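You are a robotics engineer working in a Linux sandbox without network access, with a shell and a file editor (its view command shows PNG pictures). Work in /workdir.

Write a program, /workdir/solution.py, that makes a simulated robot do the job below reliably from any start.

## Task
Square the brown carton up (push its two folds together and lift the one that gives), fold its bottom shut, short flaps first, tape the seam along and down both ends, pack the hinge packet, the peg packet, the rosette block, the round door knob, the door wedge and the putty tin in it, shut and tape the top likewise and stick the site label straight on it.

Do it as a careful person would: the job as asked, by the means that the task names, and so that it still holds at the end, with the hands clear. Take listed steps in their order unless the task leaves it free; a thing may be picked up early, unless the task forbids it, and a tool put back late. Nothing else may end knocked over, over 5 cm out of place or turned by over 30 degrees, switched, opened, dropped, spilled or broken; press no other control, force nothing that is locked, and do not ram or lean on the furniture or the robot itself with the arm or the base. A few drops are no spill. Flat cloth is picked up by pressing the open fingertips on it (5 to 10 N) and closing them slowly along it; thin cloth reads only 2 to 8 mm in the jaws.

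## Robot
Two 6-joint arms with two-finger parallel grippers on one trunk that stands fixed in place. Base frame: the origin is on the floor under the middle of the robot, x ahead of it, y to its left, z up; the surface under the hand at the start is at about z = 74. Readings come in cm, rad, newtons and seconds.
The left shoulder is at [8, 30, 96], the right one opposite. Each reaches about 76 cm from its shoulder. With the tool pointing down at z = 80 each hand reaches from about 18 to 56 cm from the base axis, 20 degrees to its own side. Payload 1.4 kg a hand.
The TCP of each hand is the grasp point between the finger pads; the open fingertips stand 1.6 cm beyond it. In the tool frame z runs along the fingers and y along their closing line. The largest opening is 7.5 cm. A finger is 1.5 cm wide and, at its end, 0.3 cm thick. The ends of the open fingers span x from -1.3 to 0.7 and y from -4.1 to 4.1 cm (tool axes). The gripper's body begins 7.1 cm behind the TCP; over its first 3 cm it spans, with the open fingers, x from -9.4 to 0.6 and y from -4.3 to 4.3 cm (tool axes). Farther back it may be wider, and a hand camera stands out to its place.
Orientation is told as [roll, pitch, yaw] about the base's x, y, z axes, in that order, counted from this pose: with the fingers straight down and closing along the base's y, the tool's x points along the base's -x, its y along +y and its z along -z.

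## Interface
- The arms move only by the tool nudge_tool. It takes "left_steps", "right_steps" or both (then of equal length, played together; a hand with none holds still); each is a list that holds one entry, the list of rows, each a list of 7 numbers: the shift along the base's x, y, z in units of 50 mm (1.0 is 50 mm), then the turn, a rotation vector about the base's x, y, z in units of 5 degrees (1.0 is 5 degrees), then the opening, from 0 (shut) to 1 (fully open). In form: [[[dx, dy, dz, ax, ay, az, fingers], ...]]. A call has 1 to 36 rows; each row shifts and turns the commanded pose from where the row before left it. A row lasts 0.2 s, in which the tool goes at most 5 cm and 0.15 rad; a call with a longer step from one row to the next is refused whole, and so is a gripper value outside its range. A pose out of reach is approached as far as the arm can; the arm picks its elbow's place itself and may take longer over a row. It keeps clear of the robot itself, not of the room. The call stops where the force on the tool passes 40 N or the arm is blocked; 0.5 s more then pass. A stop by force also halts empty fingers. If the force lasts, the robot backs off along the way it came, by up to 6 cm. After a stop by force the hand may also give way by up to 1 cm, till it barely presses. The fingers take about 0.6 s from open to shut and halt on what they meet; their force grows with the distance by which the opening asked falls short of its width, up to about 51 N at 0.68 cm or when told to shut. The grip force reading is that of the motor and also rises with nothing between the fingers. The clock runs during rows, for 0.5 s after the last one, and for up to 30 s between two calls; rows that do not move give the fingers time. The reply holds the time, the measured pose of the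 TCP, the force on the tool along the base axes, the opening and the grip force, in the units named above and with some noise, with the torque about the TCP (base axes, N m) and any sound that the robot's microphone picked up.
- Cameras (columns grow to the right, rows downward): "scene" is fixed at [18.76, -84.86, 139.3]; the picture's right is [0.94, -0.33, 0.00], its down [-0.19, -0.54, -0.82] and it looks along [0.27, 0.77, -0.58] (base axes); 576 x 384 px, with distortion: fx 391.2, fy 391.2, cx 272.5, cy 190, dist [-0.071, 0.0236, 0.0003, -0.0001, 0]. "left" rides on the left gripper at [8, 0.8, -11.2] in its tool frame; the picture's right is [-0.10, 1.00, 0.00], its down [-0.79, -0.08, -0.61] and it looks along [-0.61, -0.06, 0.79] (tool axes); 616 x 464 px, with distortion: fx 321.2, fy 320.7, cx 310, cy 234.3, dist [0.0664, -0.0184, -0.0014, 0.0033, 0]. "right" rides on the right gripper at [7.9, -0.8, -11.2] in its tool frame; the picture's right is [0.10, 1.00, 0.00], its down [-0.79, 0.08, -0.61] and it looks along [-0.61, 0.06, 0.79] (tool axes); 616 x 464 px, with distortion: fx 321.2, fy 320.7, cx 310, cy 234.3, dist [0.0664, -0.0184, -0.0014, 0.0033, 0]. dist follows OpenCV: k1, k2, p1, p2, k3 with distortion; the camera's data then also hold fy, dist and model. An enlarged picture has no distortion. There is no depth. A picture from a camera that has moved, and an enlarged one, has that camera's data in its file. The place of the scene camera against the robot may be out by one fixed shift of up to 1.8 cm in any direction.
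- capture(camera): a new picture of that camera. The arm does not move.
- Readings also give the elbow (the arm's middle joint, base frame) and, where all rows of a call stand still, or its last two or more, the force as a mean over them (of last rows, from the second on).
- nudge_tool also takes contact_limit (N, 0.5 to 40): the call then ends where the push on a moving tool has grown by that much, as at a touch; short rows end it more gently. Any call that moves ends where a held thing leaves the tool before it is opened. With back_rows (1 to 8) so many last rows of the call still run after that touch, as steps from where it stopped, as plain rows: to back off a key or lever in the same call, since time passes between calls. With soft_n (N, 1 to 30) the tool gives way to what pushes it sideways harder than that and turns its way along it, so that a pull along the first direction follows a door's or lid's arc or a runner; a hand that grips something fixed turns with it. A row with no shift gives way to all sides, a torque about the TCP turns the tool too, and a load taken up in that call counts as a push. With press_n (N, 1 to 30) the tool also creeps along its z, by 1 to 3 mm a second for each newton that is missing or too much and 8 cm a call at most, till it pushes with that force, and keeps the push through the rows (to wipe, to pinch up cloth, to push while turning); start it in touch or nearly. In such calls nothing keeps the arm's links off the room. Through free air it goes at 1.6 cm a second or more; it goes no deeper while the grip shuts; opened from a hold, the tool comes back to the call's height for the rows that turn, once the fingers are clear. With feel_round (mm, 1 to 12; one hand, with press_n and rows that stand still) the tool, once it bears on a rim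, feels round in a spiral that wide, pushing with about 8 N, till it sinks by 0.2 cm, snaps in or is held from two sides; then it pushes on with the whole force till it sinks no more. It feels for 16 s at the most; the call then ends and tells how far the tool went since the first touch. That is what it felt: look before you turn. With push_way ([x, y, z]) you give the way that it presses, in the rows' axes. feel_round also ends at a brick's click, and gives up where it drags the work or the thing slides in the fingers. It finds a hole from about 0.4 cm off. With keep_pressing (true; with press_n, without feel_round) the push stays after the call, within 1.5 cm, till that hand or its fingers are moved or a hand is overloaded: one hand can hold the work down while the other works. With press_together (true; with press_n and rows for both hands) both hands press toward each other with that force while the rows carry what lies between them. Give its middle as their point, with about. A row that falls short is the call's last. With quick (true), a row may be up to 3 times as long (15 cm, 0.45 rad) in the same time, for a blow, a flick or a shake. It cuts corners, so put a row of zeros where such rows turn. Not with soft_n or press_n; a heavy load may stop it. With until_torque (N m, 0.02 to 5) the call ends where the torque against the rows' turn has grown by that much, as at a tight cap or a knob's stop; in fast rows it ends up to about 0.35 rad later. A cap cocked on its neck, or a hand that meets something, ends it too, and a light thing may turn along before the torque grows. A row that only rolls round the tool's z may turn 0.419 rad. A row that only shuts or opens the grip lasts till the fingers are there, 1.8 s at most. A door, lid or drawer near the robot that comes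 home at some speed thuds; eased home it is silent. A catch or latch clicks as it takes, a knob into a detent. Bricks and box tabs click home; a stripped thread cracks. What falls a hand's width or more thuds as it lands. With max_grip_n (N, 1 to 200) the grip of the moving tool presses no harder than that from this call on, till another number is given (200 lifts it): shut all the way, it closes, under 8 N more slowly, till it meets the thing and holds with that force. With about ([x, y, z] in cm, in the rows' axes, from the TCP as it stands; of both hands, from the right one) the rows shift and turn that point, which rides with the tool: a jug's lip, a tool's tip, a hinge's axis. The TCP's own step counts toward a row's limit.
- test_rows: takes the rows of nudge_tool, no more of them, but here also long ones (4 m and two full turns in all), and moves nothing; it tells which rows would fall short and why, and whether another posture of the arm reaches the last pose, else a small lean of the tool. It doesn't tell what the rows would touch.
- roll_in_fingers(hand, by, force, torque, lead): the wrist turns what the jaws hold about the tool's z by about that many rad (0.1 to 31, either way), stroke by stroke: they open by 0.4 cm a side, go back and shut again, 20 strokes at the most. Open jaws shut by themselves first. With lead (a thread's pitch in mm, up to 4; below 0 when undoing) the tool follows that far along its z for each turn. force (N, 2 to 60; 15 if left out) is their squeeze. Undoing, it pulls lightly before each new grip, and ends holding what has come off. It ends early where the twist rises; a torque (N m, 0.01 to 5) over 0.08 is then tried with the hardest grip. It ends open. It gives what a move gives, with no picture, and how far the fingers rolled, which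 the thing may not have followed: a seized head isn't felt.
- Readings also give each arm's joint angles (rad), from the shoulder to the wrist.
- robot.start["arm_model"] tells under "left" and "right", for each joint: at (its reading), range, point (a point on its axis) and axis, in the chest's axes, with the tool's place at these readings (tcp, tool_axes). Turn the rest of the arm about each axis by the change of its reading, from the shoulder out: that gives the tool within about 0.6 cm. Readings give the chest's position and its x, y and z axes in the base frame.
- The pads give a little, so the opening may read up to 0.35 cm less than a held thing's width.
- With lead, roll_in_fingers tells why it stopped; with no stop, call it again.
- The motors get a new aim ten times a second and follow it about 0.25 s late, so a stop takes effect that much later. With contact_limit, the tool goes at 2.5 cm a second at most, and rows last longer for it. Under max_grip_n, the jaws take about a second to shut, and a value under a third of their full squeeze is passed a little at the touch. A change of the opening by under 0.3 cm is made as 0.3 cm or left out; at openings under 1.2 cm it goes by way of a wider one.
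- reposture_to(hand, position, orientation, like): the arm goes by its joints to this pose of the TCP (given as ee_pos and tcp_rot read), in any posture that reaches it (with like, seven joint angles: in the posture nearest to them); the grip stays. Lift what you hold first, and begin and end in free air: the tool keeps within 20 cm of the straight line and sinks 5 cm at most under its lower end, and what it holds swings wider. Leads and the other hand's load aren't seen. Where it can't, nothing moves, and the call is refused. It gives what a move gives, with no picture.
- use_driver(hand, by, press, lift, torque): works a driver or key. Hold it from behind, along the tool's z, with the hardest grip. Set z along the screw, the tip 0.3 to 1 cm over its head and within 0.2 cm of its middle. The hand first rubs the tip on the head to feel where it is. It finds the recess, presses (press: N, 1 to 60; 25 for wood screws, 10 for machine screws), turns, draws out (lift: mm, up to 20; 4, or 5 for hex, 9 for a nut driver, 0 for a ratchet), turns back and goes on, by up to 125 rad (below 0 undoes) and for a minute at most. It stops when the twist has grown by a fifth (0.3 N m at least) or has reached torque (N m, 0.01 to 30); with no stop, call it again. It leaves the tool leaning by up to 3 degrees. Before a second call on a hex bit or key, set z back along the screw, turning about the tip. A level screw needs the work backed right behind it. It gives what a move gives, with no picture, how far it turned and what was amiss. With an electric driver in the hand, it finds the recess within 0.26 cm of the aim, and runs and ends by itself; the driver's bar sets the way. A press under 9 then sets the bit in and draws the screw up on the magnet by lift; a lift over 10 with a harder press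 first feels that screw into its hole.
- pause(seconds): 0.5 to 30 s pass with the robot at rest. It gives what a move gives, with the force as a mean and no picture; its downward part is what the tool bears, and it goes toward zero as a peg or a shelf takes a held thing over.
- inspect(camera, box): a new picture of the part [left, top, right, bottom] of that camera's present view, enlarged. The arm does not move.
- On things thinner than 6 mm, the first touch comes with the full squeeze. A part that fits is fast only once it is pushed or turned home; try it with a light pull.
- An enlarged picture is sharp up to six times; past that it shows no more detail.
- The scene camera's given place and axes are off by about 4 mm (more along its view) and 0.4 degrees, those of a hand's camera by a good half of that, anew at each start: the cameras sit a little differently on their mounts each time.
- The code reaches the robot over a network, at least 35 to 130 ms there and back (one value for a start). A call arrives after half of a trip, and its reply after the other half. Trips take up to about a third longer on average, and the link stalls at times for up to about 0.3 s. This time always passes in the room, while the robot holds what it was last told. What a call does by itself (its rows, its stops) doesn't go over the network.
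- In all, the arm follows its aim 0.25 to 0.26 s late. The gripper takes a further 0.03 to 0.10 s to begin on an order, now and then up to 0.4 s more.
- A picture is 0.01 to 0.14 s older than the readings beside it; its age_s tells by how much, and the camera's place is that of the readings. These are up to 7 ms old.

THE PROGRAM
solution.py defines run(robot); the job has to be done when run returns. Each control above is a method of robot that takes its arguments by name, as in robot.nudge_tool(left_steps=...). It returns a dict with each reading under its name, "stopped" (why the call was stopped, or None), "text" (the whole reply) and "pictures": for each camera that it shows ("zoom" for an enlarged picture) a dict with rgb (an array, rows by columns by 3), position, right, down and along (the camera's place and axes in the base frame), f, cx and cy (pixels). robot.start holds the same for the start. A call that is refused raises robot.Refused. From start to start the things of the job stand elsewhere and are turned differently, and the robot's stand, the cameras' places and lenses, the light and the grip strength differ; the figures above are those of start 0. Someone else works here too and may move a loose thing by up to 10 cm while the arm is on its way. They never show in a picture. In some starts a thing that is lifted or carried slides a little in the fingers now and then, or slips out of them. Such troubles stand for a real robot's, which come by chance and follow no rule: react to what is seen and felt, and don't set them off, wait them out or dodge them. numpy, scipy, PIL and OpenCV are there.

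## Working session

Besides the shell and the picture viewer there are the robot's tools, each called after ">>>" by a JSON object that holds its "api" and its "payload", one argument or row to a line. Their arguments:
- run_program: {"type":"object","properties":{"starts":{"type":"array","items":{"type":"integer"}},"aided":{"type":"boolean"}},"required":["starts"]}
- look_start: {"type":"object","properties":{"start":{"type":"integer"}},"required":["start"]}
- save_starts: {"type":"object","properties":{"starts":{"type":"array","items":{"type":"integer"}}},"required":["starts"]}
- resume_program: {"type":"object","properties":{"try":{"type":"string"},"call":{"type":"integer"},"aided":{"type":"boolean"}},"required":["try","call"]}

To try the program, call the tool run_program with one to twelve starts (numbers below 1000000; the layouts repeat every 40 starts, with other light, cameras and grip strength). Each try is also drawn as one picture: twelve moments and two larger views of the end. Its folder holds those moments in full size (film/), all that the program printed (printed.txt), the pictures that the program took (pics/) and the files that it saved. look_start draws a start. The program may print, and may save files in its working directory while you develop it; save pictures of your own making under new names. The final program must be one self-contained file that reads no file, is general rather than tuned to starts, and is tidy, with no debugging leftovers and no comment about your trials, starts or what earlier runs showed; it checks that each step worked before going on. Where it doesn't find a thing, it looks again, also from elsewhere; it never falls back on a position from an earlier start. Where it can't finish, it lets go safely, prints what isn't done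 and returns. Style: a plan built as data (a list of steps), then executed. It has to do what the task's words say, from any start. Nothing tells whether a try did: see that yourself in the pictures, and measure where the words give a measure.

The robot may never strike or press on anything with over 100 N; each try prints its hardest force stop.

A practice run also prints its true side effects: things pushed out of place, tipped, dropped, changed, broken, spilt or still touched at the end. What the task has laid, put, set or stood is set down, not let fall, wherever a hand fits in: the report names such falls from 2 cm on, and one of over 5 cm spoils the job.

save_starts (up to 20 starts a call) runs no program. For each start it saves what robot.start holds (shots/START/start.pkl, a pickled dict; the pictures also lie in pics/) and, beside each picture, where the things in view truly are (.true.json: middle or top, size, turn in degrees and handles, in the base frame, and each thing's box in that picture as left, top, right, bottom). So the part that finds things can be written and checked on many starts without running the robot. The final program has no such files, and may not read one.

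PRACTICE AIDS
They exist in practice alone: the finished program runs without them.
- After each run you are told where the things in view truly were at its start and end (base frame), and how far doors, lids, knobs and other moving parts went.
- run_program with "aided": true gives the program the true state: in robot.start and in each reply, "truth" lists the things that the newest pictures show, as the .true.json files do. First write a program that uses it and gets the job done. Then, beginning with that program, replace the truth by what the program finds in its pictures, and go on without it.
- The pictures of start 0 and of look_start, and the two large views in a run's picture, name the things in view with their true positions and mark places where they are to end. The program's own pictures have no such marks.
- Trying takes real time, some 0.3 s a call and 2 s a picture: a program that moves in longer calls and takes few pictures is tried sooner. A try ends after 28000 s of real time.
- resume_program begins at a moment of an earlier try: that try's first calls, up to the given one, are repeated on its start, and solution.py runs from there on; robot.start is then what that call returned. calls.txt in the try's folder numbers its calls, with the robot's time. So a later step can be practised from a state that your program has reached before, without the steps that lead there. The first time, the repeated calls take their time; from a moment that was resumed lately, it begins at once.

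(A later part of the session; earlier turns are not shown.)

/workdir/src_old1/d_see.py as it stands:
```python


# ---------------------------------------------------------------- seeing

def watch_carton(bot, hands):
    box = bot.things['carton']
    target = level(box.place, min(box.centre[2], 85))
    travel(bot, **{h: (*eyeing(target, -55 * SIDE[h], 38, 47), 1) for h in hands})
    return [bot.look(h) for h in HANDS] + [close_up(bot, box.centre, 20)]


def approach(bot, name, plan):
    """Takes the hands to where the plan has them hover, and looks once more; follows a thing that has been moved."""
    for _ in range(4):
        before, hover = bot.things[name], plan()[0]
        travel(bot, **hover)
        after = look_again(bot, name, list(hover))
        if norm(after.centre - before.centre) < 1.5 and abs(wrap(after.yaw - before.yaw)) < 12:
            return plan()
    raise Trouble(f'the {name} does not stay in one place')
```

```bash
cd /workdir && cat src/c_room.py src/d_see.py
```

```text
# ---------------------------------------------------------------- the things and the room between them

LONG, SHORT, WALL, FLAP, CARD = 12.0, 8.5, 5.05, 8.4, 0.35
ITEMS = {'hinge packet': (8.0, 4.8, 2.8), 'peg packet': (7.5, 4.5, 3.4), 'rosette block': (5.6, 5.6, 2.4),
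         'round door knob': (4.8, 4.8, 3.9), 'door wedge': (8.4, 3.6, 3.0), 'putty tin': (5.4, 5.4, 3.4)}
TURNS = {'hinge packet': 180, 'peg packet': 180, 'rosette block': 90, 'round door knob': 0, 'door wedge': 360, 'putty tin': 0}
SIZES = {**ITEMS, 'gun': (30.7, 12.5, 5.8), 'feeder': (15.2, 12.0, 7.5)}


def prism(corners, foot, top, paint):
    """The faces and edges of an upright prism; `top` may give each corner a height of its own."""
    low, high = (np.column_stack([corners, np.broadcast_to(z, len(corners))]) for z in (foot, top))
    n, after = len(corners), np.roll(np.arange(len(corners)), -1)
    faces = [*np.stack([low, low[after], high[after], high], 1)] + [high[[i, i + 1, n - 2 - i, n - 1 - i]] for i in range(n // 2 - 1)]
    edges = [np.stack(ends, 1) for ends in [(low, low[after]), (high, high[after])] + [(low, high)] * (n == 4)]
    return np.array(faces), np.vstack(edges), [paint] * len(faces)


def slab(x0, x1, width, foot, top, paint, y=0.0):
    return prism([(x, y + s * width / 2) for x, s in ((x0, -1), (x0, 1), (x1, 1), (x1, -1))], foot, top, paint)


def drum(radius, foot, top, paint, x=0.0, y=0.0):
    return prism([(x + radius * cos(a), y + radius * sin(a)) for a in range(0, 360, 30)], foot, top, paint)


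SHAPES = {
    'hinge packet': [slab(-4, 4, 4.8, 0, 2.8, 'blue')],
    'peg packet': [slab(-3.75, 3.75, 4.5, 0, 3.4, 'green')],
    'rosette block': [slab(-2.8, 2.8, 5.6, 0, 2.0, 'mahogany')],
    'round door knob': [drum(2.2, 0, 0.4, 'black'), drum(2.42, 2.4, 3.2, 'black')],
    'door wedge': [slab(-4.2, 4.2, 3.6, 0, [3.4, 3.4, 0.3, 0.3], 'pine')],
    'putty tin': [drum(2.74, 0, 3.4, 'red')],
    'gun': [slab(-15.35, -3, 3.0, 1.7, 4.1, 'blue', -1.7), drum(5.5, 0.5, 5.3, 'orange', 3.4, 0.8),
            drum(3.7, 5.3, 5.4, 'blue', 3.4, 0.8), drum(1.2, 0.4, 5.4, None, 14.15, -5.05)],
    'feeder': [slab(-4.4, 7.6, 11.8, 0, 7.3, None), slab(-6.7, 4.7, 7.6, 7.5, 7.51, 'white')],
}


class Thing:
    """An upright block of the given size, by default standing on the table."""

    def __init__(self, size, place, yaw=0.0, foot=TABLE, name=None):
        self.size, self.yaw, self.name = np.array(size, float), yaw, name
        self.centre = level(place, foot + size[2] / 2)

    @property
    def axes(self):
        return turn(Z, self.yaw)

    @property
    def foot(self):
        return self.centre[2] - self.size[2] / 2

    def block(self):
        return self

    def distance(self, points):
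        beyond = np.abs((points - self.centre) @ self.axes) - self.size / 2
        return norm(np.maximum(beyond, 0)) + np.minimum(beyond.max(-1), 0)

    def varied(self, change):
        return Thing(self.size, self.centre + vec(*change[:2], 0), wrap(self.yaw + change[2]), self.foot, self.name)

    def shape(self):
        faces, edges, paints = (np.concatenate(part) for part in zip(*SHAPES[self.name]))
        origin = level(self.centre, self.foot)
        return origin + faces @ self.axes.T, origin + edges @ self.axes.T, paints


class Carton:
    """The carton as twelve panels. Its own x runs along the short walls, y along the long ones, z to the upper end.

    A pitch of -90 lays that end toward the robot; a skew of -90 folds the walls flat.
    Flap angles (0 open, 90 shut) are those of the left, right, near and far flap.
    """

    def __init__(self, place, yaw, pitch=0.0, skew=0.0, upper=(0, 0, 0, 0), lower=(0, 0, 0, 0)):
        self.place, self.yaw, self.pitch, self.skew = level(place, TABLE), yaw, pitch, skew
        self.upper, self.lower = np.array(upper, float), np.array(lower, float)

    def but(self, **changes):
        return Carton(**{**vars(self), **changes})

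    @property
    def axes(self):
        return turn(Z, self.yaw) @ turn(Y, self.pitch)

    @property
    def centre(self):
        return self.place + Z * (CARD / 2 - (self.own_panels() @ self.axes[2]).min())

    def own_panels(self):
        short = vec(cos(self.skew), sin(self.skew), 0)
        walls = [(s * LONG * Y, short, SHORT, s * np.cross(short, Z), WALL - 0.2) for s in (1, -1)]
        walls += [(s * SHORT * short, Y, LONG, -s * X, WALL + 0.15) for s in (-1, 1)]
        walls = [(mid - inward * CARD / 2, along, half, inward, hinge) for mid, along, half, inward, hinge in walls]
        panels = [[mid + along * half * i + Z * hinge * j for i, j in ((-1, -1), (1, -1), (1, 1), (-1, 1))]
                  for mid, along, half, _, hinge in walls]
        for end, angles in ((Z, self.upper), (-Z, self.lower)):
            for (mid, along, half, inward, hinge), angle in zip(walls, angles):
                flap = FLAP * (end * cos(angle) + inward * sin(angle))
                panels.append([mid + end * hinge + along * (half - 0.3) * i + flap * j
                               for i, j in ((-1, 0), (1, 0), (1, 1), (-1, 1))])
        return np.array(panels)

    def panels(self):
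        return self.centre + self.own_panels() @ self.axes.T

    def varied(self, change):
        return self.but(place=self.place + vec(*change[:2], 0), yaw=self.yaw + change[2],
                        skew=max(-88.0, self.skew + change[3]), upper=np.minimum(self.upper + change[4:8], [170, 170, 91, 91]))

    def shape(self):
        panels = self.panels()
        normals = np.cross(panels[:, 1] - panels[:, 0], panels[:, 3] - panels[:, 0])[:, None]
        faces = np.vstack([panels + side * normals / norm(normals)[..., None] for side in (CARD / 2, -CARD / 2)])
        return faces, np.stack([faces, np.roll(faces, -1, 1)], 2).reshape(-1, 2, 3), np.array(['card'] * 24)

    def block(self):
        corners = (self.panels().reshape(-1, 3) - self.place) @ turn(Z, self.yaw)
        low, high = corners.min(0) - CARD / 2, corners.max(0) + CARD / 2
        return Thing(high - low, self.place + turn(Z, self.yaw) @ (low + high) / 2, self.yaw)


PLATFORM = Thing((29, 91, 10.2), (2.5, 0), foot=76)
FINGER = np.array([(0.4, -1.3), (-0.4, -1.3), (0.3, 0), (-1.5, 0), (0.1, 1.3), (-2.6, 1.3), (-0.2, 2.6), (-3.9, 2.6),
                   (-0.4, 4.2), (-3, 4.2), (-5.7, 4.2), (-8.3, 5.2)])
PALM = np.array([(x, y, -7, 1.8) for x in (-1, -4.4, -7.8) for y in (-2.7, 0, 2.7)]
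                + [(-4.4, 0, z, 3.1) for z in (-10.5, -13.5, -16.6)]
                + [(8, 0, -11.2, 1.8), (5, 0, -11, 0.8), (2, 0, -11, 0.8)])


def line(a, b, count):
    return np.linspace(a, b, count)


def balls(points, radius):
    return np.column_stack([points, np.broadcast_to(radius, len(points))])


def moved(spheres, p, R):
    return balls(p + spheres[:, :3] @ R.T, spheres[:, 3])


def body(hand, q, opening):
    """Spheres (centre and radius) that fill an arm with its hand."""
    p, R, points, axes = chain(hand, q)
    radius = 0.3 + 0.15 * (FINGER[:, 1] + 1.3)
    fingers = [np.column_stack([FINGER[:, 0], s * (opening / 2 + radius - 0.15), -FINGER[:, 1], radius]) for s in (1, -1)]
    motor = SIDE[hand] * axes[4] * 7.2
    return np.vstack([moved(np.vstack([*fingers, PALM]), p, R), balls(line(points[4], points[4] + motor, 3), 3.1),
                      balls(line(points[3], points[3] + motor, 2), 3.3), balls(line(points[3], points[2], 7), 4.3),
                      balls(line(points[2], points[1], 6), 5.0)])


def gap(a, b):
    return (cdist(a[:, :3], b[:, :3]) - a[:, 3:] - b[:, 3]).min()


def room(spheres, blocks):
    return min((block.distance(spheres[:, :3]) - spheres[:, 3]).min() for block in blocks)


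def blocks_of(bot, *but):
    return [thing.block() for name, thing in bot.things.items() if name not in but]


def clearance(bot, hand, pose, opening, blocks):
    """How far the arm and what it holds keep from the blocks, the table and the platform; below 0 out of reach."""
    q, margin = joints(hand, *pose)
    if margin < 0:
        return 30 * margin - 5
    spheres = body(hand, q, opening)
    plain = room(spheres[:-3], [PLATFORM])
    spheres = np.vstack([spheres, moved(bot.arm[hand].held, *pose)])
    return min(plain, room(spheres, blocks or [PLATFORM]), (spheres[:, 2] - spheres[:, 3]).min() - TABLE + 1.5)


def ways_between(hand, start, end):
    """Ways from pose to pose: through the joints, then over rising heights, then by postures off to the side."""
    for height in (0, 86, 92, 98, 104, 110):
        rise, fall = ([(q, R) for q in line(p, level(p, max(p[2], height)), int(max(height - p[2], 0) / 3) + 1)]
                      for p, R in (start, end))
        rise, fall = ([part[0]] + [pose for pose in part[1:] if joints(hand, *pose)[1] > 0] for part in (rise, fall))
        yield rise[1:] + swing(hand, rise[-1], fall[-1]) + fall[-2::-1]
    chance, ends = np.random.default_rng(0), np.array([joints(hand, *pose)[0] for pose in (start, end)])
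    for spread in line(0.15, 0.5, 120):
        q = chance.dirichlet((1, 1)) @ ends + spread * chance.normal(size=6)
        by = chain(hand, np.clip(q, LIMITS[:, 0] + 0.1, LIMITS[:, 1] - 0.1))[:2]
        yield swing(hand, start, by) + swing(hand, by, end)


def route(bot, hand, end, opening):
    """The first way to a pose that keeps clear of all things; at its ends it may be as near as they are."""
    start, blocks = bot.arm[hand].aim, blocks_of(bot)
    width = 7.5 * max(opening, bot.arm[hand].grip)
    ends = [(pose[0], clearance(bot, hand, pose, width, blocks)) for pose in (start, end)]
    best = (-np.inf, None)
    for way in ways_between(hand, start, end):
        spare = np.inf
        for pose in way:
            asked = min(2.5, *(free - 0.3 + 0.25 * norm(pose[0] - p) for p, free in ends))
            spare = min(spare, clearance(bot, hand, pose, width, blocks) - asked)
            if spare < best[0]:
                break
        if spare > best[0] + 0.2 or spare >= 0:
            best = spare, way
        if spare >= 0:
            break
    require(best[0] > -2, f'no free way for the {hand} hand')
    return [(*pose, opening) for pose in best[1]]


def travel(bot, **goals):
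    """Takes hands through free air to (position, axes, opening); one after the other where they would meet."""
    ways = {h: route(bot, h, goal[:2], goal[2]) for h, goal in goals.items()}

    def least_gap(stages):
        at = {h: bot.arm[h].aim for h in HANDS}
        gaps = []
        for stage in stages:
            for k in range(max(map(len, stage.values()))):
                at.update({h: way[min(k, len(way) - 1)][:2] for h, way in stage.items()})
                gaps.append(gap(*(body(h, joints(h, *at[h])[0], 7.5) for h in HANDS)))
        return min(min(gaps), 3.0)

    singly = [{h: way} for h, way in ways.items()]
    for stage in max(([ways], singly, singly[::-1]), key=least_gap):
        bot.move(**stage, step=4.5, turn_step=0.14)
    bot.regain()


def eyeing(target, bearing, slope, distance):
    """The tool pose whose camera sees a point beside the fingers, looking along a bearing and down a slope."""
    out = -turn(Z, bearing) @ X
    R = end_on(out, 90 - slope - 20)
    return target + distance * (out * cos(slope) + Z * sin(slope)) - R @ vec(8, 0, -11.2), R


def end_on(out, lean):
    """Tool axes for a hand that leans toward `out` and closes across it, with its camera on that side."""
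    return frame(-Z * cos(lean) - out * sin(lean), np.cross(out, Z))


def against(edge, way, R, depth):
    """The TCP at which shut fingers, pushing along `way` with their tips `depth` below a level edge, touch it."""
    h = np.linspace(-1.6, 4.6, 63)
    back = np.interp(h, [-1.6, 0, 2.5, 3.8, 4.6], [-0.6, -2, -4.5, -6.5, -9.4])
    rims = np.vstack([np.column_stack([x, s * (0.79 + 0.305 * h), -h]) for x in (back, 0.59 - 0.07 * h) for s in (1, -1)])
    rims = rims @ R.T
    height, along = rims[:, 2].min() + depth, np.cross(Z, way)
    return edge - Z * height - way * (rims[rims[:, 2] <= height] @ way).max() - along * (1.2 * R[:, 2] @ along)


# ---------------------------------------------------------------- finding the things

CELL = 0.4
AHEAD, ACROSS = np.arange(12, 80, CELL), np.arange(-76, 76, CELL)
BENDS = {'skew': vec(15, 0, 0, 0, 0), 'short flaps': vec(0, 20, 20, 0, 0), 'long flaps': vec(0, 0, 0, 15, 15)}


def table_tones(views):
    """The tones of the table in one camera's pictures: of all that lies on it, it is the plainest."""
    grid = sheet(line(40, 66, 27), line(-45, 60, 100), TABLE)
    seen = np.vstack([tones(view.sample(view.rgb, grid))[view.sample(view.free, grid) > 250] for view in views])
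    middle = np.median(seen[seen[:, 1] - seen[:, 2] < np.median(seen[:, 1] - seen[:, 2])], 0)
    for _ in range(3):
        middle = np.median(seen[norm(seen[:, 1:] - middle[1:]) < 0.07], 0)
    return middle


def best_fit(guesses, views, spread, others):
    """The best fit from several first guesses, each in the pictures that show it best; none may lie in another thing."""
    faces, best = [other.shape()[0] for other in others], (guesses[0], -1.0)
    for guess in guesses:
        probe = Probe(guess)
        ranked = sorted(views, key=lambda view: -probe.weights(guess, view, faces)[0].sum() / norm(guess.centre - view.eye))
        thing, merit = fit(guess, ranked[:5], spread, others)
        if merit > best[1] and all(other.block().distance(level(thing.centre, TABLE + 0.3)) > 0 for other in others):
            best = thing, merit
    return best


class Survey:
    """Pictures of the whole table, merged into views from above."""

    def __init__(self, views):
        self.views, self.tops = views, {}

    def from_above(self, height):
        """The tones that most pictures agree on at a height, on a level grid; not a number where none shows it."""
        if height not in self.tops:
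            grid, layers = sheet(AHEAD, ACROSS, TABLE + height), []
            for view in self.views:
                shown = (norm(grid - view.eye) < 3 * (view.eye[2] - TABLE - height)) & (view.sample(view.free, grid) > 250)
                layers.append(np.where(shown[..., None], tones(view.sample(view.rgb, grid)) - view.table, np.nan))
            self.tops[height] = np.ma.median(np.ma.masked_invalid(layers), 0).filled(np.nan)
        return self.tops[height]

    def edges(self):
        """How near the table comes to the robot, and how far it goes to the right and to the left."""
        def onset(strip, count):
            return np.argmax(np.convolve(strip, [1] * 8 + [-1] * 8, 'same')[:count])

        bare = np.nan_to_num(likeness(self.from_above(0), 'table'), nan=-1) > 0
        front = np.mean([AHEAD[onset(bare[:, np.abs(ACROSS - y) < 10].mean(1), 75)] for y in (-35, 35)])
        strip = bare[(AHEAD > front + 2) & (AHEAD < 70)].mean(0)
        return front, ACROSS[onset(strip, 85)], ACROSS[-1 - onset(strip[::-1], 70)]

    def patches(self, height, paint, size, allowed):
        """The middles of the patches that best suit a paint, the best one first."""
        like = np.nan_to_num(likeness(self.from_above(height), paint), nan=-1).astype(np.float32)
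        like, grid = cv2.GaussianBlur(like, (0, 0), size / 3 / CELL) - 3 * ~allowed, sheet(AHEAD, ACROSS, TABLE)
        for _ in range(4):
            middle = grid[np.unravel_index(like.argmax(), like.shape)]
            like[norm(grid - middle) < size + 2] = -9
            yield middle

    def guesses(self, name, allowed):
        """For each likely place of a thing, the ways in which it may lie there."""
        if name == 'carton':
            return ([Carton(p, 8, -90, -88)] for p in self.patches(0, 'card', 22, allowed))
        if name == 'gun':
            return ([Thing(SIZES[name], p - turn(Z, yaw) @ ROLL, yaw, name=name) for yaw in range(0, 360, 90)]
                    for p in self.patches(4, 'orange', 9, allowed))
        if name == 'feeder':
            return ([Thing(SIZES[name], p, yaw, name=name) for yaw in (-20, 15)]
                    for p in self.patches(7.5, 'white', 8, allowed & (ACROSS < -15) & (AHEAD < 70)[:, None]))
        return ([Thing(SIZES[name], p, yaw, name=name) for yaw in range(0, TURNS[name], 90) or [0]]
                for p in self.patches(2.3, SHAPES[name][0][2][0], 4, allowed))

    def seek(self, name, others, edges):
        """Finds a thing anywhere on the table by its paint; returns it with the merit of its fit."""
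        grid, (front, right, left) = sheet(AHEAD, ACROSS, TABLE), edges
        x, y = grid[..., 0], grid[..., 1]
        allowed = np.all([x > front, x < 77, y > right, y < left] + [other.block().distance(grid) > 0.5 for other in others], 0)
        fits = []
        for guesses in self.guesses(name, allowed):
            fits.append(best_fit(guesses, self.views, [2, 2, 25 * bool(TURNS.get(name, 1))], others))
            if fits[-1][1] > 0.1:
                break
        return max(fits, key=lambda found: found[1])


def others_than(bot, name):
    return [thing for other, thing in bot.things.items() if other != name]


def look_round(bot, hands, shift):
    """New pictures of the whole table, from those postures of the survey, shifted a little, that are free."""
    views = []
    for degrees in SURVEY:
        poses = {h: posture(h, np.add(degrees, [shift, 0, -abs(shift), 0, 0, 0])) for h in hands}
        poses = {h: (*pose, bot.arm[h].idle()) for h, pose in poses.items() if clearance(bot, h, pose, 7.5, blocks_of(bot)) > 3}
        if poses:
            travel(bot, **poses)
            views += [bot.look(h) for h in poses]
    travel(bot, **{h: (*posture(h, REST), bot.arm[h].idle()) for h in hands})
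    return views


def take_stock(bot):
    """Finds the edges of the table and all things of the job."""
    survey = Survey(bot.known.pop('survey'))
    edges = bot.known['edges'] = survey.edges()
    bot.known['work place'] = vec(np.clip(edges[0] + 9, 39, 45), 0, TABLE)
    for name in ('carton', 'gun', 'feeder', *ITEMS):
        for shift in (0, -12, 10):
            survey = Survey(survey.views + look_round(bot, HANDS, shift)) if shift else survey
            thing, merit = survey.seek(name, others_than(bot, name), edges)
            seen(bot, name, thing, merit)
            if merit > 0:
                break
        require(merit > 0, f'the {name} is not found')
        bot.things[name] = thing


def refit(bot, name, views, bends=()):
    """Looks for a thing where it is expected and, since it may have been moved, round about. True if it is there."""
    thing, others = bot.things[name], others_than(bot, name)
    give = sum((BENDS[bend] for bend in bends), np.r_[0, 4 * (thing.upper < 80)] * (thing.skew > -80)) if name == 'carton' else []
    turns = bool(TURNS.get(name, 1))
    fits = [best_fit([thing], views, np.r_[shift, shift, angle * turns, give], others) for shift, angle in ((1.5, 6), (5, 16))]
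    thing, merit = max(fits, key=lambda found: found[1])
    seen(bot, name, thing, merit, views)
    if merit > 0:
        bot.things[name], bot.known['last views'] = thing, views
    return merit > 0


def watch(bot, name, hands, aside):
    """Takes the hands to where their cameras see a thing well, and takes a picture with each."""
    thing, blocks, goals = bot.things[name], blocks_of(bot), {}
    target = level(thing.centre, min(thing.centre[2], 85))
    for h in hands:
        if name == 'carton':
            bearing, slope, distance = -55 * SIDE[h], 38, 47
        else:
            bearing, slope, distance = heading(target - vec(6, 30 * SIDE[h], 0)), 60, 36
        options = [(eyeing(target, bearing + aside + 15 * i, slope + 10 * j, distance + 6 * k), i * i + j * j + k * k)
                   for i in range(-2, 3) for j in range(-2, 3) for k in (-1, 0, 1, 2)]
        options.sort(key=lambda option: option[1] + 200 * max(0, 0.1 - joints(h, *option[0])[1]))
        goals[h] = (*max(options[:30], key=lambda option: min(3, clearance(bot, h, option[0], 7.5, blocks)))[0], bot.arm[h].idle())
    travel(bot, **goals)
    return [bot.look(h) for h in hands]


def find(bot, name, *bends, hands=HANDS):
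    """Finds a thing anew: from where it is best seen, then from other sides, then all over the table."""
    views = []
    for aside in (0, 25, -25):
        views += watch(bot, name, hands, aside)
        if refit(bot, name, views, bends):
            return bot.things[name]
    require(name != 'carton', 'the carton is not where and as it should be')
    thing, merit = Survey(look_round(bot, hands, 0)).seek(name, others_than(bot, name), bot.known['edges'])
    require(merit > 0, f'the {name} is not found')
    bot.things[name] = thing
    return thing


def approach(bot, name, plan):
    """Takes the hands to where the plan has them hover, and looks once more; follows a thing that has been moved."""
    for _ in range(4):
        before, hover = bot.things[name], plan()[0]
        travel(bot, **hover)
        if not refit(bot, name, [bot.look(h) for h in hover]):
            find(bot, name, hands=list(hover))
            travel(bot, **plan()[0])
        after = bot.things[name]
        if norm(after.centre - before.centre) < 1.5 and abs(wrap(after.yaw - before.yaw, TURNS.get(name, 360) or 1)) < 12:
            return plan()
    raise Trouble(f'the {name} does not stay in one place')
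```

```bash
cd /workdir && cat src/e_carton.py src/f_turn.py
```

```text
# ---------------------------------------------------------------- making up the carton

def reach(hand, poses):
    return min(joints(hand, *pose[:2])[1] for pose in poses)


def first_in_reach(hand, options, poses_of):
    """The first option whose poses are well within reach, or else the best one."""
    return max(options, key=lambda option: min(0.15, reach(hand, poses_of(option))))


def squaring_place(bot):
    """Where the flat carton leaves the right hand room beside the feeder and the left one room before the robot."""
    flat = bot.things['carton']
    least = max(45.0, bot.known['edges'][0] + 16.7 + 7 * sin(max(flat.yaw, 0)))
    return vec(max(flat.place[0], least), min(flat.place[1], max(1.0, bot.things['feeder'].centre[1] + 39)), TABLE)


def shove_right(bot):
    """Two left fingertips push the flat carton by its left fold, on a curve that takes out some of its turn."""
    def plan():
        flat, blocks = bot.things['carton'], blocks_of(bot, 'carton')
        fold = flat.place + (LONG + SHORT + 1.3) * flat.axes[:, 1] + 0.3 * Z

        def merit(option):
            p, R = option
            return min(0.3, *(room(body('left', joints('left', p + up * Z, R)[0], 6), blocks) for up in (0, 2, 4))) + \
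                10 * min(0.1, reach('left', [(p + 5 * Z, R)]))

        tools = [turn(Z, flat.yaw) @ turn(X, roll) @ rpy(0, 0, -90) for roll in (-20, -12, -5)]
        p, R = max(((tip(fold + aside * flat.axes[:, 2], R), R) for aside in (0, 1, -1) for R in tools), key=merit)
        return dict(left=(p + 5 * Z, R, 0.8)), flat, p, R

    _, flat, p, R = approach(bot, 'carton', plan)
    bot.go('left', (p,), step=1.2, settle=2)
    way, place, yaw = [], flat.place, flat.yaw
    while place[1] > squaring_place(bot)[1] + 0.5:
        place, yaw = place - turn(Z, yaw) @ Y, yaw - np.clip(yaw, -0.8, 0.8)
        F = turn(Z, yaw - flat.yaw)
        way.append((place + F @ (p - 0.7 * flat.axes[:, 1] - flat.place), F @ R))
    show(bot, 'low', ['left']); bot.look('right')
    bot.go('left', *way, step=1, settle=1)
    show(bot, 'far', ['left']); bot.look('right'); spy(bot, 'far')
    bot.go('left', (bot.left.aim[0] + Y + 5 * Z,))
    bot.things['carton'] = flat.but(place=place, yaw=yaw)


def shove_ahead(bot):
    """A left fingertip pushes the flat carton away from the robot by the middle of its near edge."""
    def plan():
        flat = bot.things['carton']
        R = turn(Z, flat.yaw) @ turn(Y, -8) @ rpy(0, 0, -90)
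        p = tip(flat.place + (WALL + FLAP + 1.5) * flat.axes[:, 2] + 0.4 * Z, R)
        return dict(left=(p + 5 * Z, R, 1)), flat, p

    _, flat, p = approach(bot, 'carton', plan)
    ahead, distance = -flat.axes[:, 2], squaring_place(bot)[0] - flat.place[0]
    bot.go('left', (None, None, 0), (p,), step=1.2, settle=2)
    show(bot, 'low', ['left'])
    bot.go('left', (p + (distance + 1.2) * ahead,), step=1, settle=1)
    show(bot, 'far', ['left']); bot.look('right'); spy(bot, 'far')
    bot.go('left', (p + distance * ahead + 5 * Z,), step=2)
    bot.things['carton'] = flat.but(place=flat.place + distance * ahead)


def bring_carton(bot):
    """Slides the flat carton to where both hands have room to work on it."""
    for _ in range(4):
        ahead, right = np.abs(squaring_place(bot) - bot.things['carton'].place)[:2]
        if ahead < 1 and right < 3.5:
            return
        (shove_ahead if right < 3.5 else shove_right)(bot)
        find(bot, 'carton')
    raise Trouble('the flat carton is out of the way of the hands')


def prong(flat, angle, R, depth, push=0.0, down=0.0):
    """The pose at which the lower of the open right fingers bears the right fold, raised by an angle."""
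    right = -flat.axes[:, 1]
    up, out = right * cos(angle) + Z * sin(angle), right * sin(angle) - Z * cos(angle)
    hinge = flat.place + (LONG + SHORT * sin(flat.skew)) * right + CARD * Z
    corner = hinge + CARD * out + 2 * SHORT * up + 2 * flat.axes[:, 2]
    slope = max(angle, 60)
    return tip(corner - depth * (right * cos(slope) + Z * sin(slope)) + 2.5 * R[:, 1], R), R, 5 / 7.5, -push * right - down * Z


def on_ledge(flat, lean, out, z):
    """The pose of the shut left fingers at the ledge where the lower long flap of the flat carton stands out."""
    R = turn(Z, flat.yaw) @ turn(Y, -lean) @ rpy(0, 0, -90)
    p = flat.place - (1.5 + SHORT * sin(flat.skew)) * flat.axes[:, 1] + (WALL + FLAP + 0.15 + out) * flat.axes[:, 2]
    return tip(level(p, z), R), R


def press_ledge(bot, flat):
    """Feels for the table, goes in just over the lower flap till it meets the upper one, presses down and leans back."""
    def stage(lean, out, z, push=NONE):
        return *on_ledge(flat, lean, out, z), 0, push

    bot.go('left', stage(18, 1.3, TABLE), stage(18, 1.3, TABLE, -3 * Z), step=0.4, rest=1)
    table = bot.left.tips()[2]
    bot.go('left', stage(18, 1.3, table + 0.8), stage(18, 0.9, table + 0.7), step=0.5, settle=2)
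    bot.go('left', stage(18, -0.7, table + 0.7), step=0.5, settle=1)
    note('ledge', table - TABLE, bot.left.tips()[2] - table)
    bot.go('left', stage(18, -0.7, table + 0.35, -5 * Z), step=0.3)
    note('pressed', bot.left.tips()[2] - table)
    bot.go('left', stage(33, -0.8, table + 0.4, -10 * Z - 2 * flat.axes[:, 2]), turn_step=0.07)
    note('leaned', bot.left.tips()[2] - table)


def square_up(bot):
    """Pushes the right fold of the flat carton toward the left one, lifts it and bends the walls past square.

    A left fingertip holds the other side down, by the ledge where the lower long flap stands out.
    """
    def plan():
        flat = bot.things['carton']
        right, start = -flat.axes[:, 1], 90 + flat.skew
        forks = [turn(Z, flat.yaw) @ turn(X, 30) @ rpy(0, pitch) for pitch in range(-12, -56, -6)]
        RR = first_in_reach('right', forks, lambda R: [prong(flat, angle, R, 2.2) for angle in (40, 90, 139)])
        fold = prong(flat, start, RR, 0.2 + start / 20)[0]
        return dict(left=(*on_ledge(flat, 18, 1.3, TABLE + 6), 1), right=(fold + 1.5 * right + 6 * Z, RR, 1)), flat, fold

    hover, flat, fold = approach(bot, 'carton', plan)
    right, start, R = -flat.axes[:, 1], 90 + flat.skew, hover['right'][1]
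    bot.move([(*hover['left'][:2], 0), on_ledge(flat, 18, 1.3, TABLE + 1)], [(*hover['right'][:2], 5 / 7.5), (fold + 1.5 * right,)], step=1.2, settle=2)
    press_ledge(bot, flat)
    bot.go('right', (fold,), (None, None, None, -4 * right), step=0.6)
    bot.go('right', *[prong(flat, angle, R, 0.2 + angle / 20, 4.5 - angle / 25) for angle in line(start, 40, 5)], step=0.8)
    spy(bot, '40')
    bot.go('right', *[prong(flat, angle, R, 2.2, 2.5) for angle in (55, 72, 90)], step=1.5)
    spy(bot, '90')
    bot.go('right', *[prong(flat, angle, R, 2.2, 2, down) for angle, down in ((105, 1), (120, 2), (132, 4), (139, 5))], step=1.5, rest=2)
    spy(bot, '139')
    bot.go('right', *[prong(flat, angle, R, 2.2) for angle in (125, 110, 95, 80)], step=1)
    p = prong(flat, 72, R, 1.2)[0]
    bot.move([(None, None, None, NONE), on_ledge(flat, 33, 1.5, TABLE + 3.5)], [(p,), (p + 3 * right + 5 * Z,)], step=2)
    bot.things['carton'] = flat.but(place=flat.place + (SHORT * sin(flat.skew) + 1.5) * right, skew=-10.0)
    require(find(bot, 'carton', 'skew').skew > -30, 'the carton has not stayed open')


def pinch(bot, *hands):
    """Shuts the fingers on a flap; where they halt early, they get a second and a third go."""
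    for _ in range(3):
        bot.move(**{h: [(None, None, 0)] for h in hands}, rest=2)
        loose = [h for h in hands if bot.arm[h].opening > 0.6]
        if not loose:
            break
        note('loose', bot.left.opening, bot.right.opening)
        bot.move(**{h: [(None, None, min(1, bot.arm[h].opening / 7.5 + 0.15))] for h in loose}, rest=1)
    require(all(0.1 < bot.arm[h].opening < 1.2 for h in hands), 'a flap is not in the fingers')


def stand_up(bot):
    """Takes the lying carton by the flap of its roof and stands it on the far end, at the work place."""
    box = bot.things['carton']
    up, along, toward = box.axes.T
    depth = WALL + 0.35 if box.lower[0] > 45 else WALL + FLAP + 0.15

    def tool(angle, yaw):
        F = turn(Z, yaw) @ turn(Y, angle)
        return frame(F @ vec(cos(50), -sin(50), 0), F @ Z)

    start = box.centre + (SHORT + 0.1) * (up * cos(box.skew) + along * sin(box.skew)) + 10.9 * toward + 4 * along
    end = bot.known['work place'] + vec(SHORT + 0.1, 4, 0)
    first = max((20, 24, 28, 32), key=lambda angle: min(0.3, clearance(bot, 'left', (start + 4.8 * toward, tool(angle, box.yaw)), 5, [])))

    def stage(angle, lift=0.0):
        share = max(0, angle - first) / (90 - first)
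        height = TABLE + (10.9 + depth) * sin(angle) + (start[2] - TABLE) * cos(angle) * (0.93 if share else 1) + lift
        return level((start - 1.5 * toward) * (1 - share) + end * share, height), tool(max(angle, first), box.yaw * (1 - share))

    travel(bot, left=(start + 4.8 * toward, tool(first, box.yaw), 0.7))
    bot.go('left', (start,), step=2)
    spy(bot, 'at')
    bot.go('left', (start + 2 * Z, None, 0.45), stage(first - 4, 1.2), step=1, rest=1)
    spy(bot, 'lifted')
    pinch(bot, 'left')
    spy(bot, 'pinch')
    bot.go('left', *[stage(angle) for angle in (first + 8, 45, 60, 75)], stage(86, 1), step=2)
    bot.go('left', stage(90, -0.3), step=1, settle=1)
    spy(bot, 'down')
    bot.go('left', (None, None, 0.8), rest=3)
    p, R = bot.left.aim
    bot.go('left', (p + vec(-0.7, 2, 5), turn(Y, -20) @ R), (p + vec(-10, 16, 7), turn(Y, -25) @ R), step=1.5)
    bot.things['carton'] = box.but(place=bot.known['work place'], yaw=0.0, pitch=0.0)
    find(bot, 'carton', 'skew')


def true_up(bot):
    """Pinches both short flaps, racks the walls past square and back, and breaks the creases of these flaps."""
    box, place = bot.things['carton'], bot.known['work place']
    height = box.centre[2] + 10.6

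    def grip(hand, place, yaw, skew, up=0.0):
        return level(place + turn(Z, yaw) @ Y * LONG * SIDE[hand], height + up), rpy(0, -33, yaw + skew)

    def bent(hand, roll):
        (p, R), F = grip(hand, place, 0, 0), turn(X, roll)
        crease = level(p, box.centre[2] + WALL - 0.2)
        return crease + F @ (p - crease), F @ R

    travel(bot, **{h: (*grip(h, box.place, box.yaw, box.skew, 6), 1) for h in HANDS})
    bot.both(lambda h: [grip(h, box.place, box.yaw, box.skew)], step=2.5)
    pinch(bot, *HANDS)
    bot.both(lambda h: [grip(h, place, -15, 45)])
    spy(bot, 'racked')
    bot.both(lambda h: [(*grip(h, place, 0, 0), 0, -2.5 * Z)], settle=0)
    for side in (1, -1):
        bot.both(lambda h: [bent(h, side * angle * (1 if SIDE[h] == side else 0.7)) for angle in (14, 28, 40, 20, 0)], step=1.5)
        spy(bot, 'creased')
    bot.both(lambda h: [(None, None, 0.6, NONE)], rest=2)
    bot.both(lambda h: [grip(h, place, 0, 0, 6)])
    bot.things['carton'] = box.but(place=place, yaw=0.0, skew=0.0, upper=(15, 15, 0, 0))
    require(abs(find(bot, 'carton', 'skew').skew) < 9, 'the carton is not square')


def fold_short_flaps(bot, depth, hold):
    """Folds both short flaps at once, far enough past shut that they spring back to lie level."""
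    box = bot.things['carton']

    def stage(hand, angle, push=0.0, away=0.0):
        out = box.axes[:, 1] * SIDE[hand]
        R = end_on(out, np.interp(angle, [0, 90, 130, 160], [50, 45, 35, 12]))
        face = out * cos(angle) + Z * sin(angle)
        p = box.centre + out * (LONG + 0.15 + away) + Z * (WALL - 0.2) + 6.2 * (Z * cos(angle) - out * sin(angle))
        return tip(p, R), R, 1, -push * face

    travel(bot, **{h: stage(h, 0, away=3)[:3] for h in HANDS})
    bot.both(lambda h: [stage(h, angle, 5.5 * min(1, angle / 45)) for angle in np.linspace(10, depth, 10)], step=1.5)
    bot.wait(hold)
    spy(bot, 'over')
    bot.both(lambda h: [stage(h, angle) for angle in (130, 110, 90, 70, 45)], step=1.5)
    bot.things['carton'] = box.but(upper=(88, 88, 0, 0))
    require(min(find(bot, 'carton', 'skew', 'short flaps').upper[:2]) > 80, 'the short flaps have sprung back')


def fold_long_flaps(bot):
    """Bends both long flaps by their ends. The right fingers come to lie on the near flap, which frees the left hand
    to straddle the seam and hold both flaps shut."""
    box = bot.things['carton']
    goal = box.but(place=taping_place(bot), yaw=0.0, skew=0.0, upper=[90] * 4)

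    def stage(hand, angle, opening, push=0.0, share=1.0, back=0.0, up=0.0, roll=None, tilt=0.0):
        F = turn(Z, box.yaw + (goal.yaw - box.yaw) * share)
        out, side = F @ Y * SIDE[hand], -F @ X * SIDE[hand]
        lean, end, radius = {'left': (72, 9.8, 5.6), 'right': (60, 8.5, 6.0)}[hand]
        face = side * cos(angle) + Z * sin(angle)
        R = turn(np.cross(side, Z), angle if roll is None else roll) @ end_on(out, lean + tilt)
        p = box.centre + (goal.place - box.place) * share + Z * (WALL + 0.15) + side * SHORT + out * (end + back)
        p = p + (radius + up) * (Z * cos(angle) - side * sin(angle)) + CARD / 2 * face
        return tip(p, R), R, opening / 7.5, -push * face

    def straddle(angle, push=0.0, up=0.0):
        R = end_on(Y, 40)
        p = goal.centre + 8.5 * Y + Z * (WALL + CARD + 6.3 * cos(angle) + up)
        return tip(p, R), R, 2 * (SHORT + 0.1 - 6.3 * sin(angle)) / 7.5, -push * Z

    travel(bot, **{h: stage(h, 0, 6, share=0, back=4, up=2, roll=15 * (h == 'right'))[:3] for h in HANDS})
    bot.both(lambda h: [stage(h, 0, 6, share=0)], settle=1)
    pinch(bot, *HANDS)
    spy(bot, 'pinch')
    bot.both(lambda h: [stage(h, angle, 0, push, share) for angle, push, share in
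                        ((0, 0, 0.4), (12, 4, 0.5), (24, 6, 0.6), (36, 6, 0.8), (48, 5, 1))], step=1.5)
    spy(bot, '48')
    bot.go('left', stage('left', 58, 0, 7, roll=56), stage('left', 68, 0, 8, roll=58), step=1.5)
    spy(bot, 'near')
    bot.go('right', stage('right', 56, 0, 7), stage('right', 63, 0, 10), step=1.5)
    spy(bot, 'trap')
    bot.move([stage('left', 63, 1.0, roll=56), stage('left', 63, 1.0, back=3, roll=50, tilt=2)], [stage('right', 63, 0, 13)], step=1.2)
    spy(bot, 'out')
    bot.go('left', stage('left', 35, 3, back=3, up=4, roll=15, tilt=-15), straddle(60, up=4.5), step=3)
    bot.go('left', straddle(60, up=0.8), straddle(62, 6), straddle(66, 14), step=1)
    spy(bot, 'straddle')
    bot.go('right', stage('right', 63, 0.9, 2), stage('right', 63, 0.9, back=4.5), stage('right', 50, 0.9, back=6, up=3, tilt=-8), step=1.5)
    spy(bot, 'right out')
    bot.go('left', straddle(73, 15), straddle(81, 16), straddle(90, 19), step=1)
    bot.things['carton'] = goal
    require(min(find(bot, 'carton', 'skew', 'long flaps', hands=['right']).upper[2:]) > 75, 'the long flaps are not shut')
    bot.things['carton'] = bot.things['carton'].but(upper=[90] * 4)


# ---------------------------------------------------------------- turning the carton

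def swivel(bot, half, lever, first, degrees, place):
    """Turns the shut carton on the table: two fingers push opposite walls, each near one end of its wall."""
    box = bot.things['carton']
    top = box.centre[2] + WALL + CARD

    def stage(hand, share, push=0.0, away=0.0, up=0.0):
        out = turn(Z, first + degrees * share) @ X * SIDE[hand]
        edge = box.place + (place - box.place) * share + out * (half + CARD / 2 + away)
        edge = level(edge + np.cross(Z, out) * lever * np.sign(degrees), top + up)
        offset = edge - vec(6, 30 * SIDE[hand], top)
        R = rpy(0, -np.clip(2 * (norm(offset) - 37), 15, 35) - 1.5 * up, heading(offset))
        return against(edge, -out, R, 2.5), R, 0, -push * out

    travel(bot, **{h: stage(h, 0, away=1.6, up=5)[:3] for h in HANDS})
    bot.both(lambda h: [stage(h, 0, away=1.6), stage(h, 0)], step=2)
    count = int(abs(degrees) / 10) + 1
    bot.both(lambda h: [stage(h, share, 1.5) for share in line(0, 1, count + 1)[1:]], step=1.5, rest=1)
    spy(bot, 'swivel')
    bot.both(lambda h: [stage(h, 1, away=1.5), stage(h, 1, away=2, up=5)], step=2)
    bot.things['carton'] = box.but(place=place, yaw=wrap(box.yaw + degrees, 180) if abs(first + degrees - 90) < 45 and half == LONG
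                                   else box.yaw + degrees)
    return find(bot, 'carton')


def turn_round(bot):
    """Turns the carton end for end."""
    place = taping_place(bot)
    box = bot.things['carton']
    box = swivel(bot, SHORT, 8, box.yaw, 100 - box.yaw, place)
    box = swivel(bot, LONG, 5.5, box.yaw - 90, 180 - box.yaw, place)
    require(abs(box.yaw) < 14 and norm(box.place - place) < 5, 'the carton has not turned round')


def lay_over(bot):
    """Lays the carton on its far wall. Two fingertips nip it by the near edges of its end walls and lift it,
    so that it swings round between them till its open end faces the robot."""
    box = bot.things['carton']
    goal = box.but(place=vec(max(43, bot.known['work place'][0] - 1), -1, TABLE), yaw=0.0, pitch=90.0)
    nip = vec(-6.8, 0, -1.3)
    start, end = (at.centre + at.axes @ nip for at in (box, goal))

    def stage(hand, share, height, push=0.0, away=0.0):
        F = turn(Z, box.yaw * (1 - share))
        out, ahead = F @ Y * SIDE[hand], F @ turn(Y, 35 + 35 * share) @ X
        R = frame(ahead * cos(40) - out * sin(40), SIDE[hand] * (ahead * sin(40) + out * cos(40)))
        return tip(level(start + (end - start) * share, height) + out * (LONG + CARD + 0.25 + away), R), R, 0, -push * out

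    travel(bot, **{h: stage(h, 0, start[2] + 2, away=3)[:3] for h in HANDS})
    bot.both(lambda h: [stage(h, 0, start[2], away=0.8)], settle=2)
    bot.both(lambda h: [stage(h, 0, start[2]), stage(h, 0, start[2], 7.5)], step=0.6)
    spy(bot, 'nip', HANDS)
    bot.both(lambda h: [stage(h, 0.5, TABLE + 18, 7.5)], step=1)
    spy(bot, 'half', HANDS)
    bot.both(lambda h: [stage(h, 1, TABLE + 21, 7.5)], step=0.5, rest=6)
    spy(bot, 'hang', HANDS)
    bot.both(lambda h: [stage(h, 1, end[2] - 0.5, 7.5), stage(h, 1, end[2] - 0.5), stage(h, 1, end[2], away=1.5)], step=0.6)
    bot.both(lambda h: [stage(h, 1, end[2] + 4, away=3)])
    bot.things['carton'] = goal.but(pitch=-90.0, skew=-box.skew, upper=box.lower, lower=[90] * 4)
    find(bot, 'carton')
```

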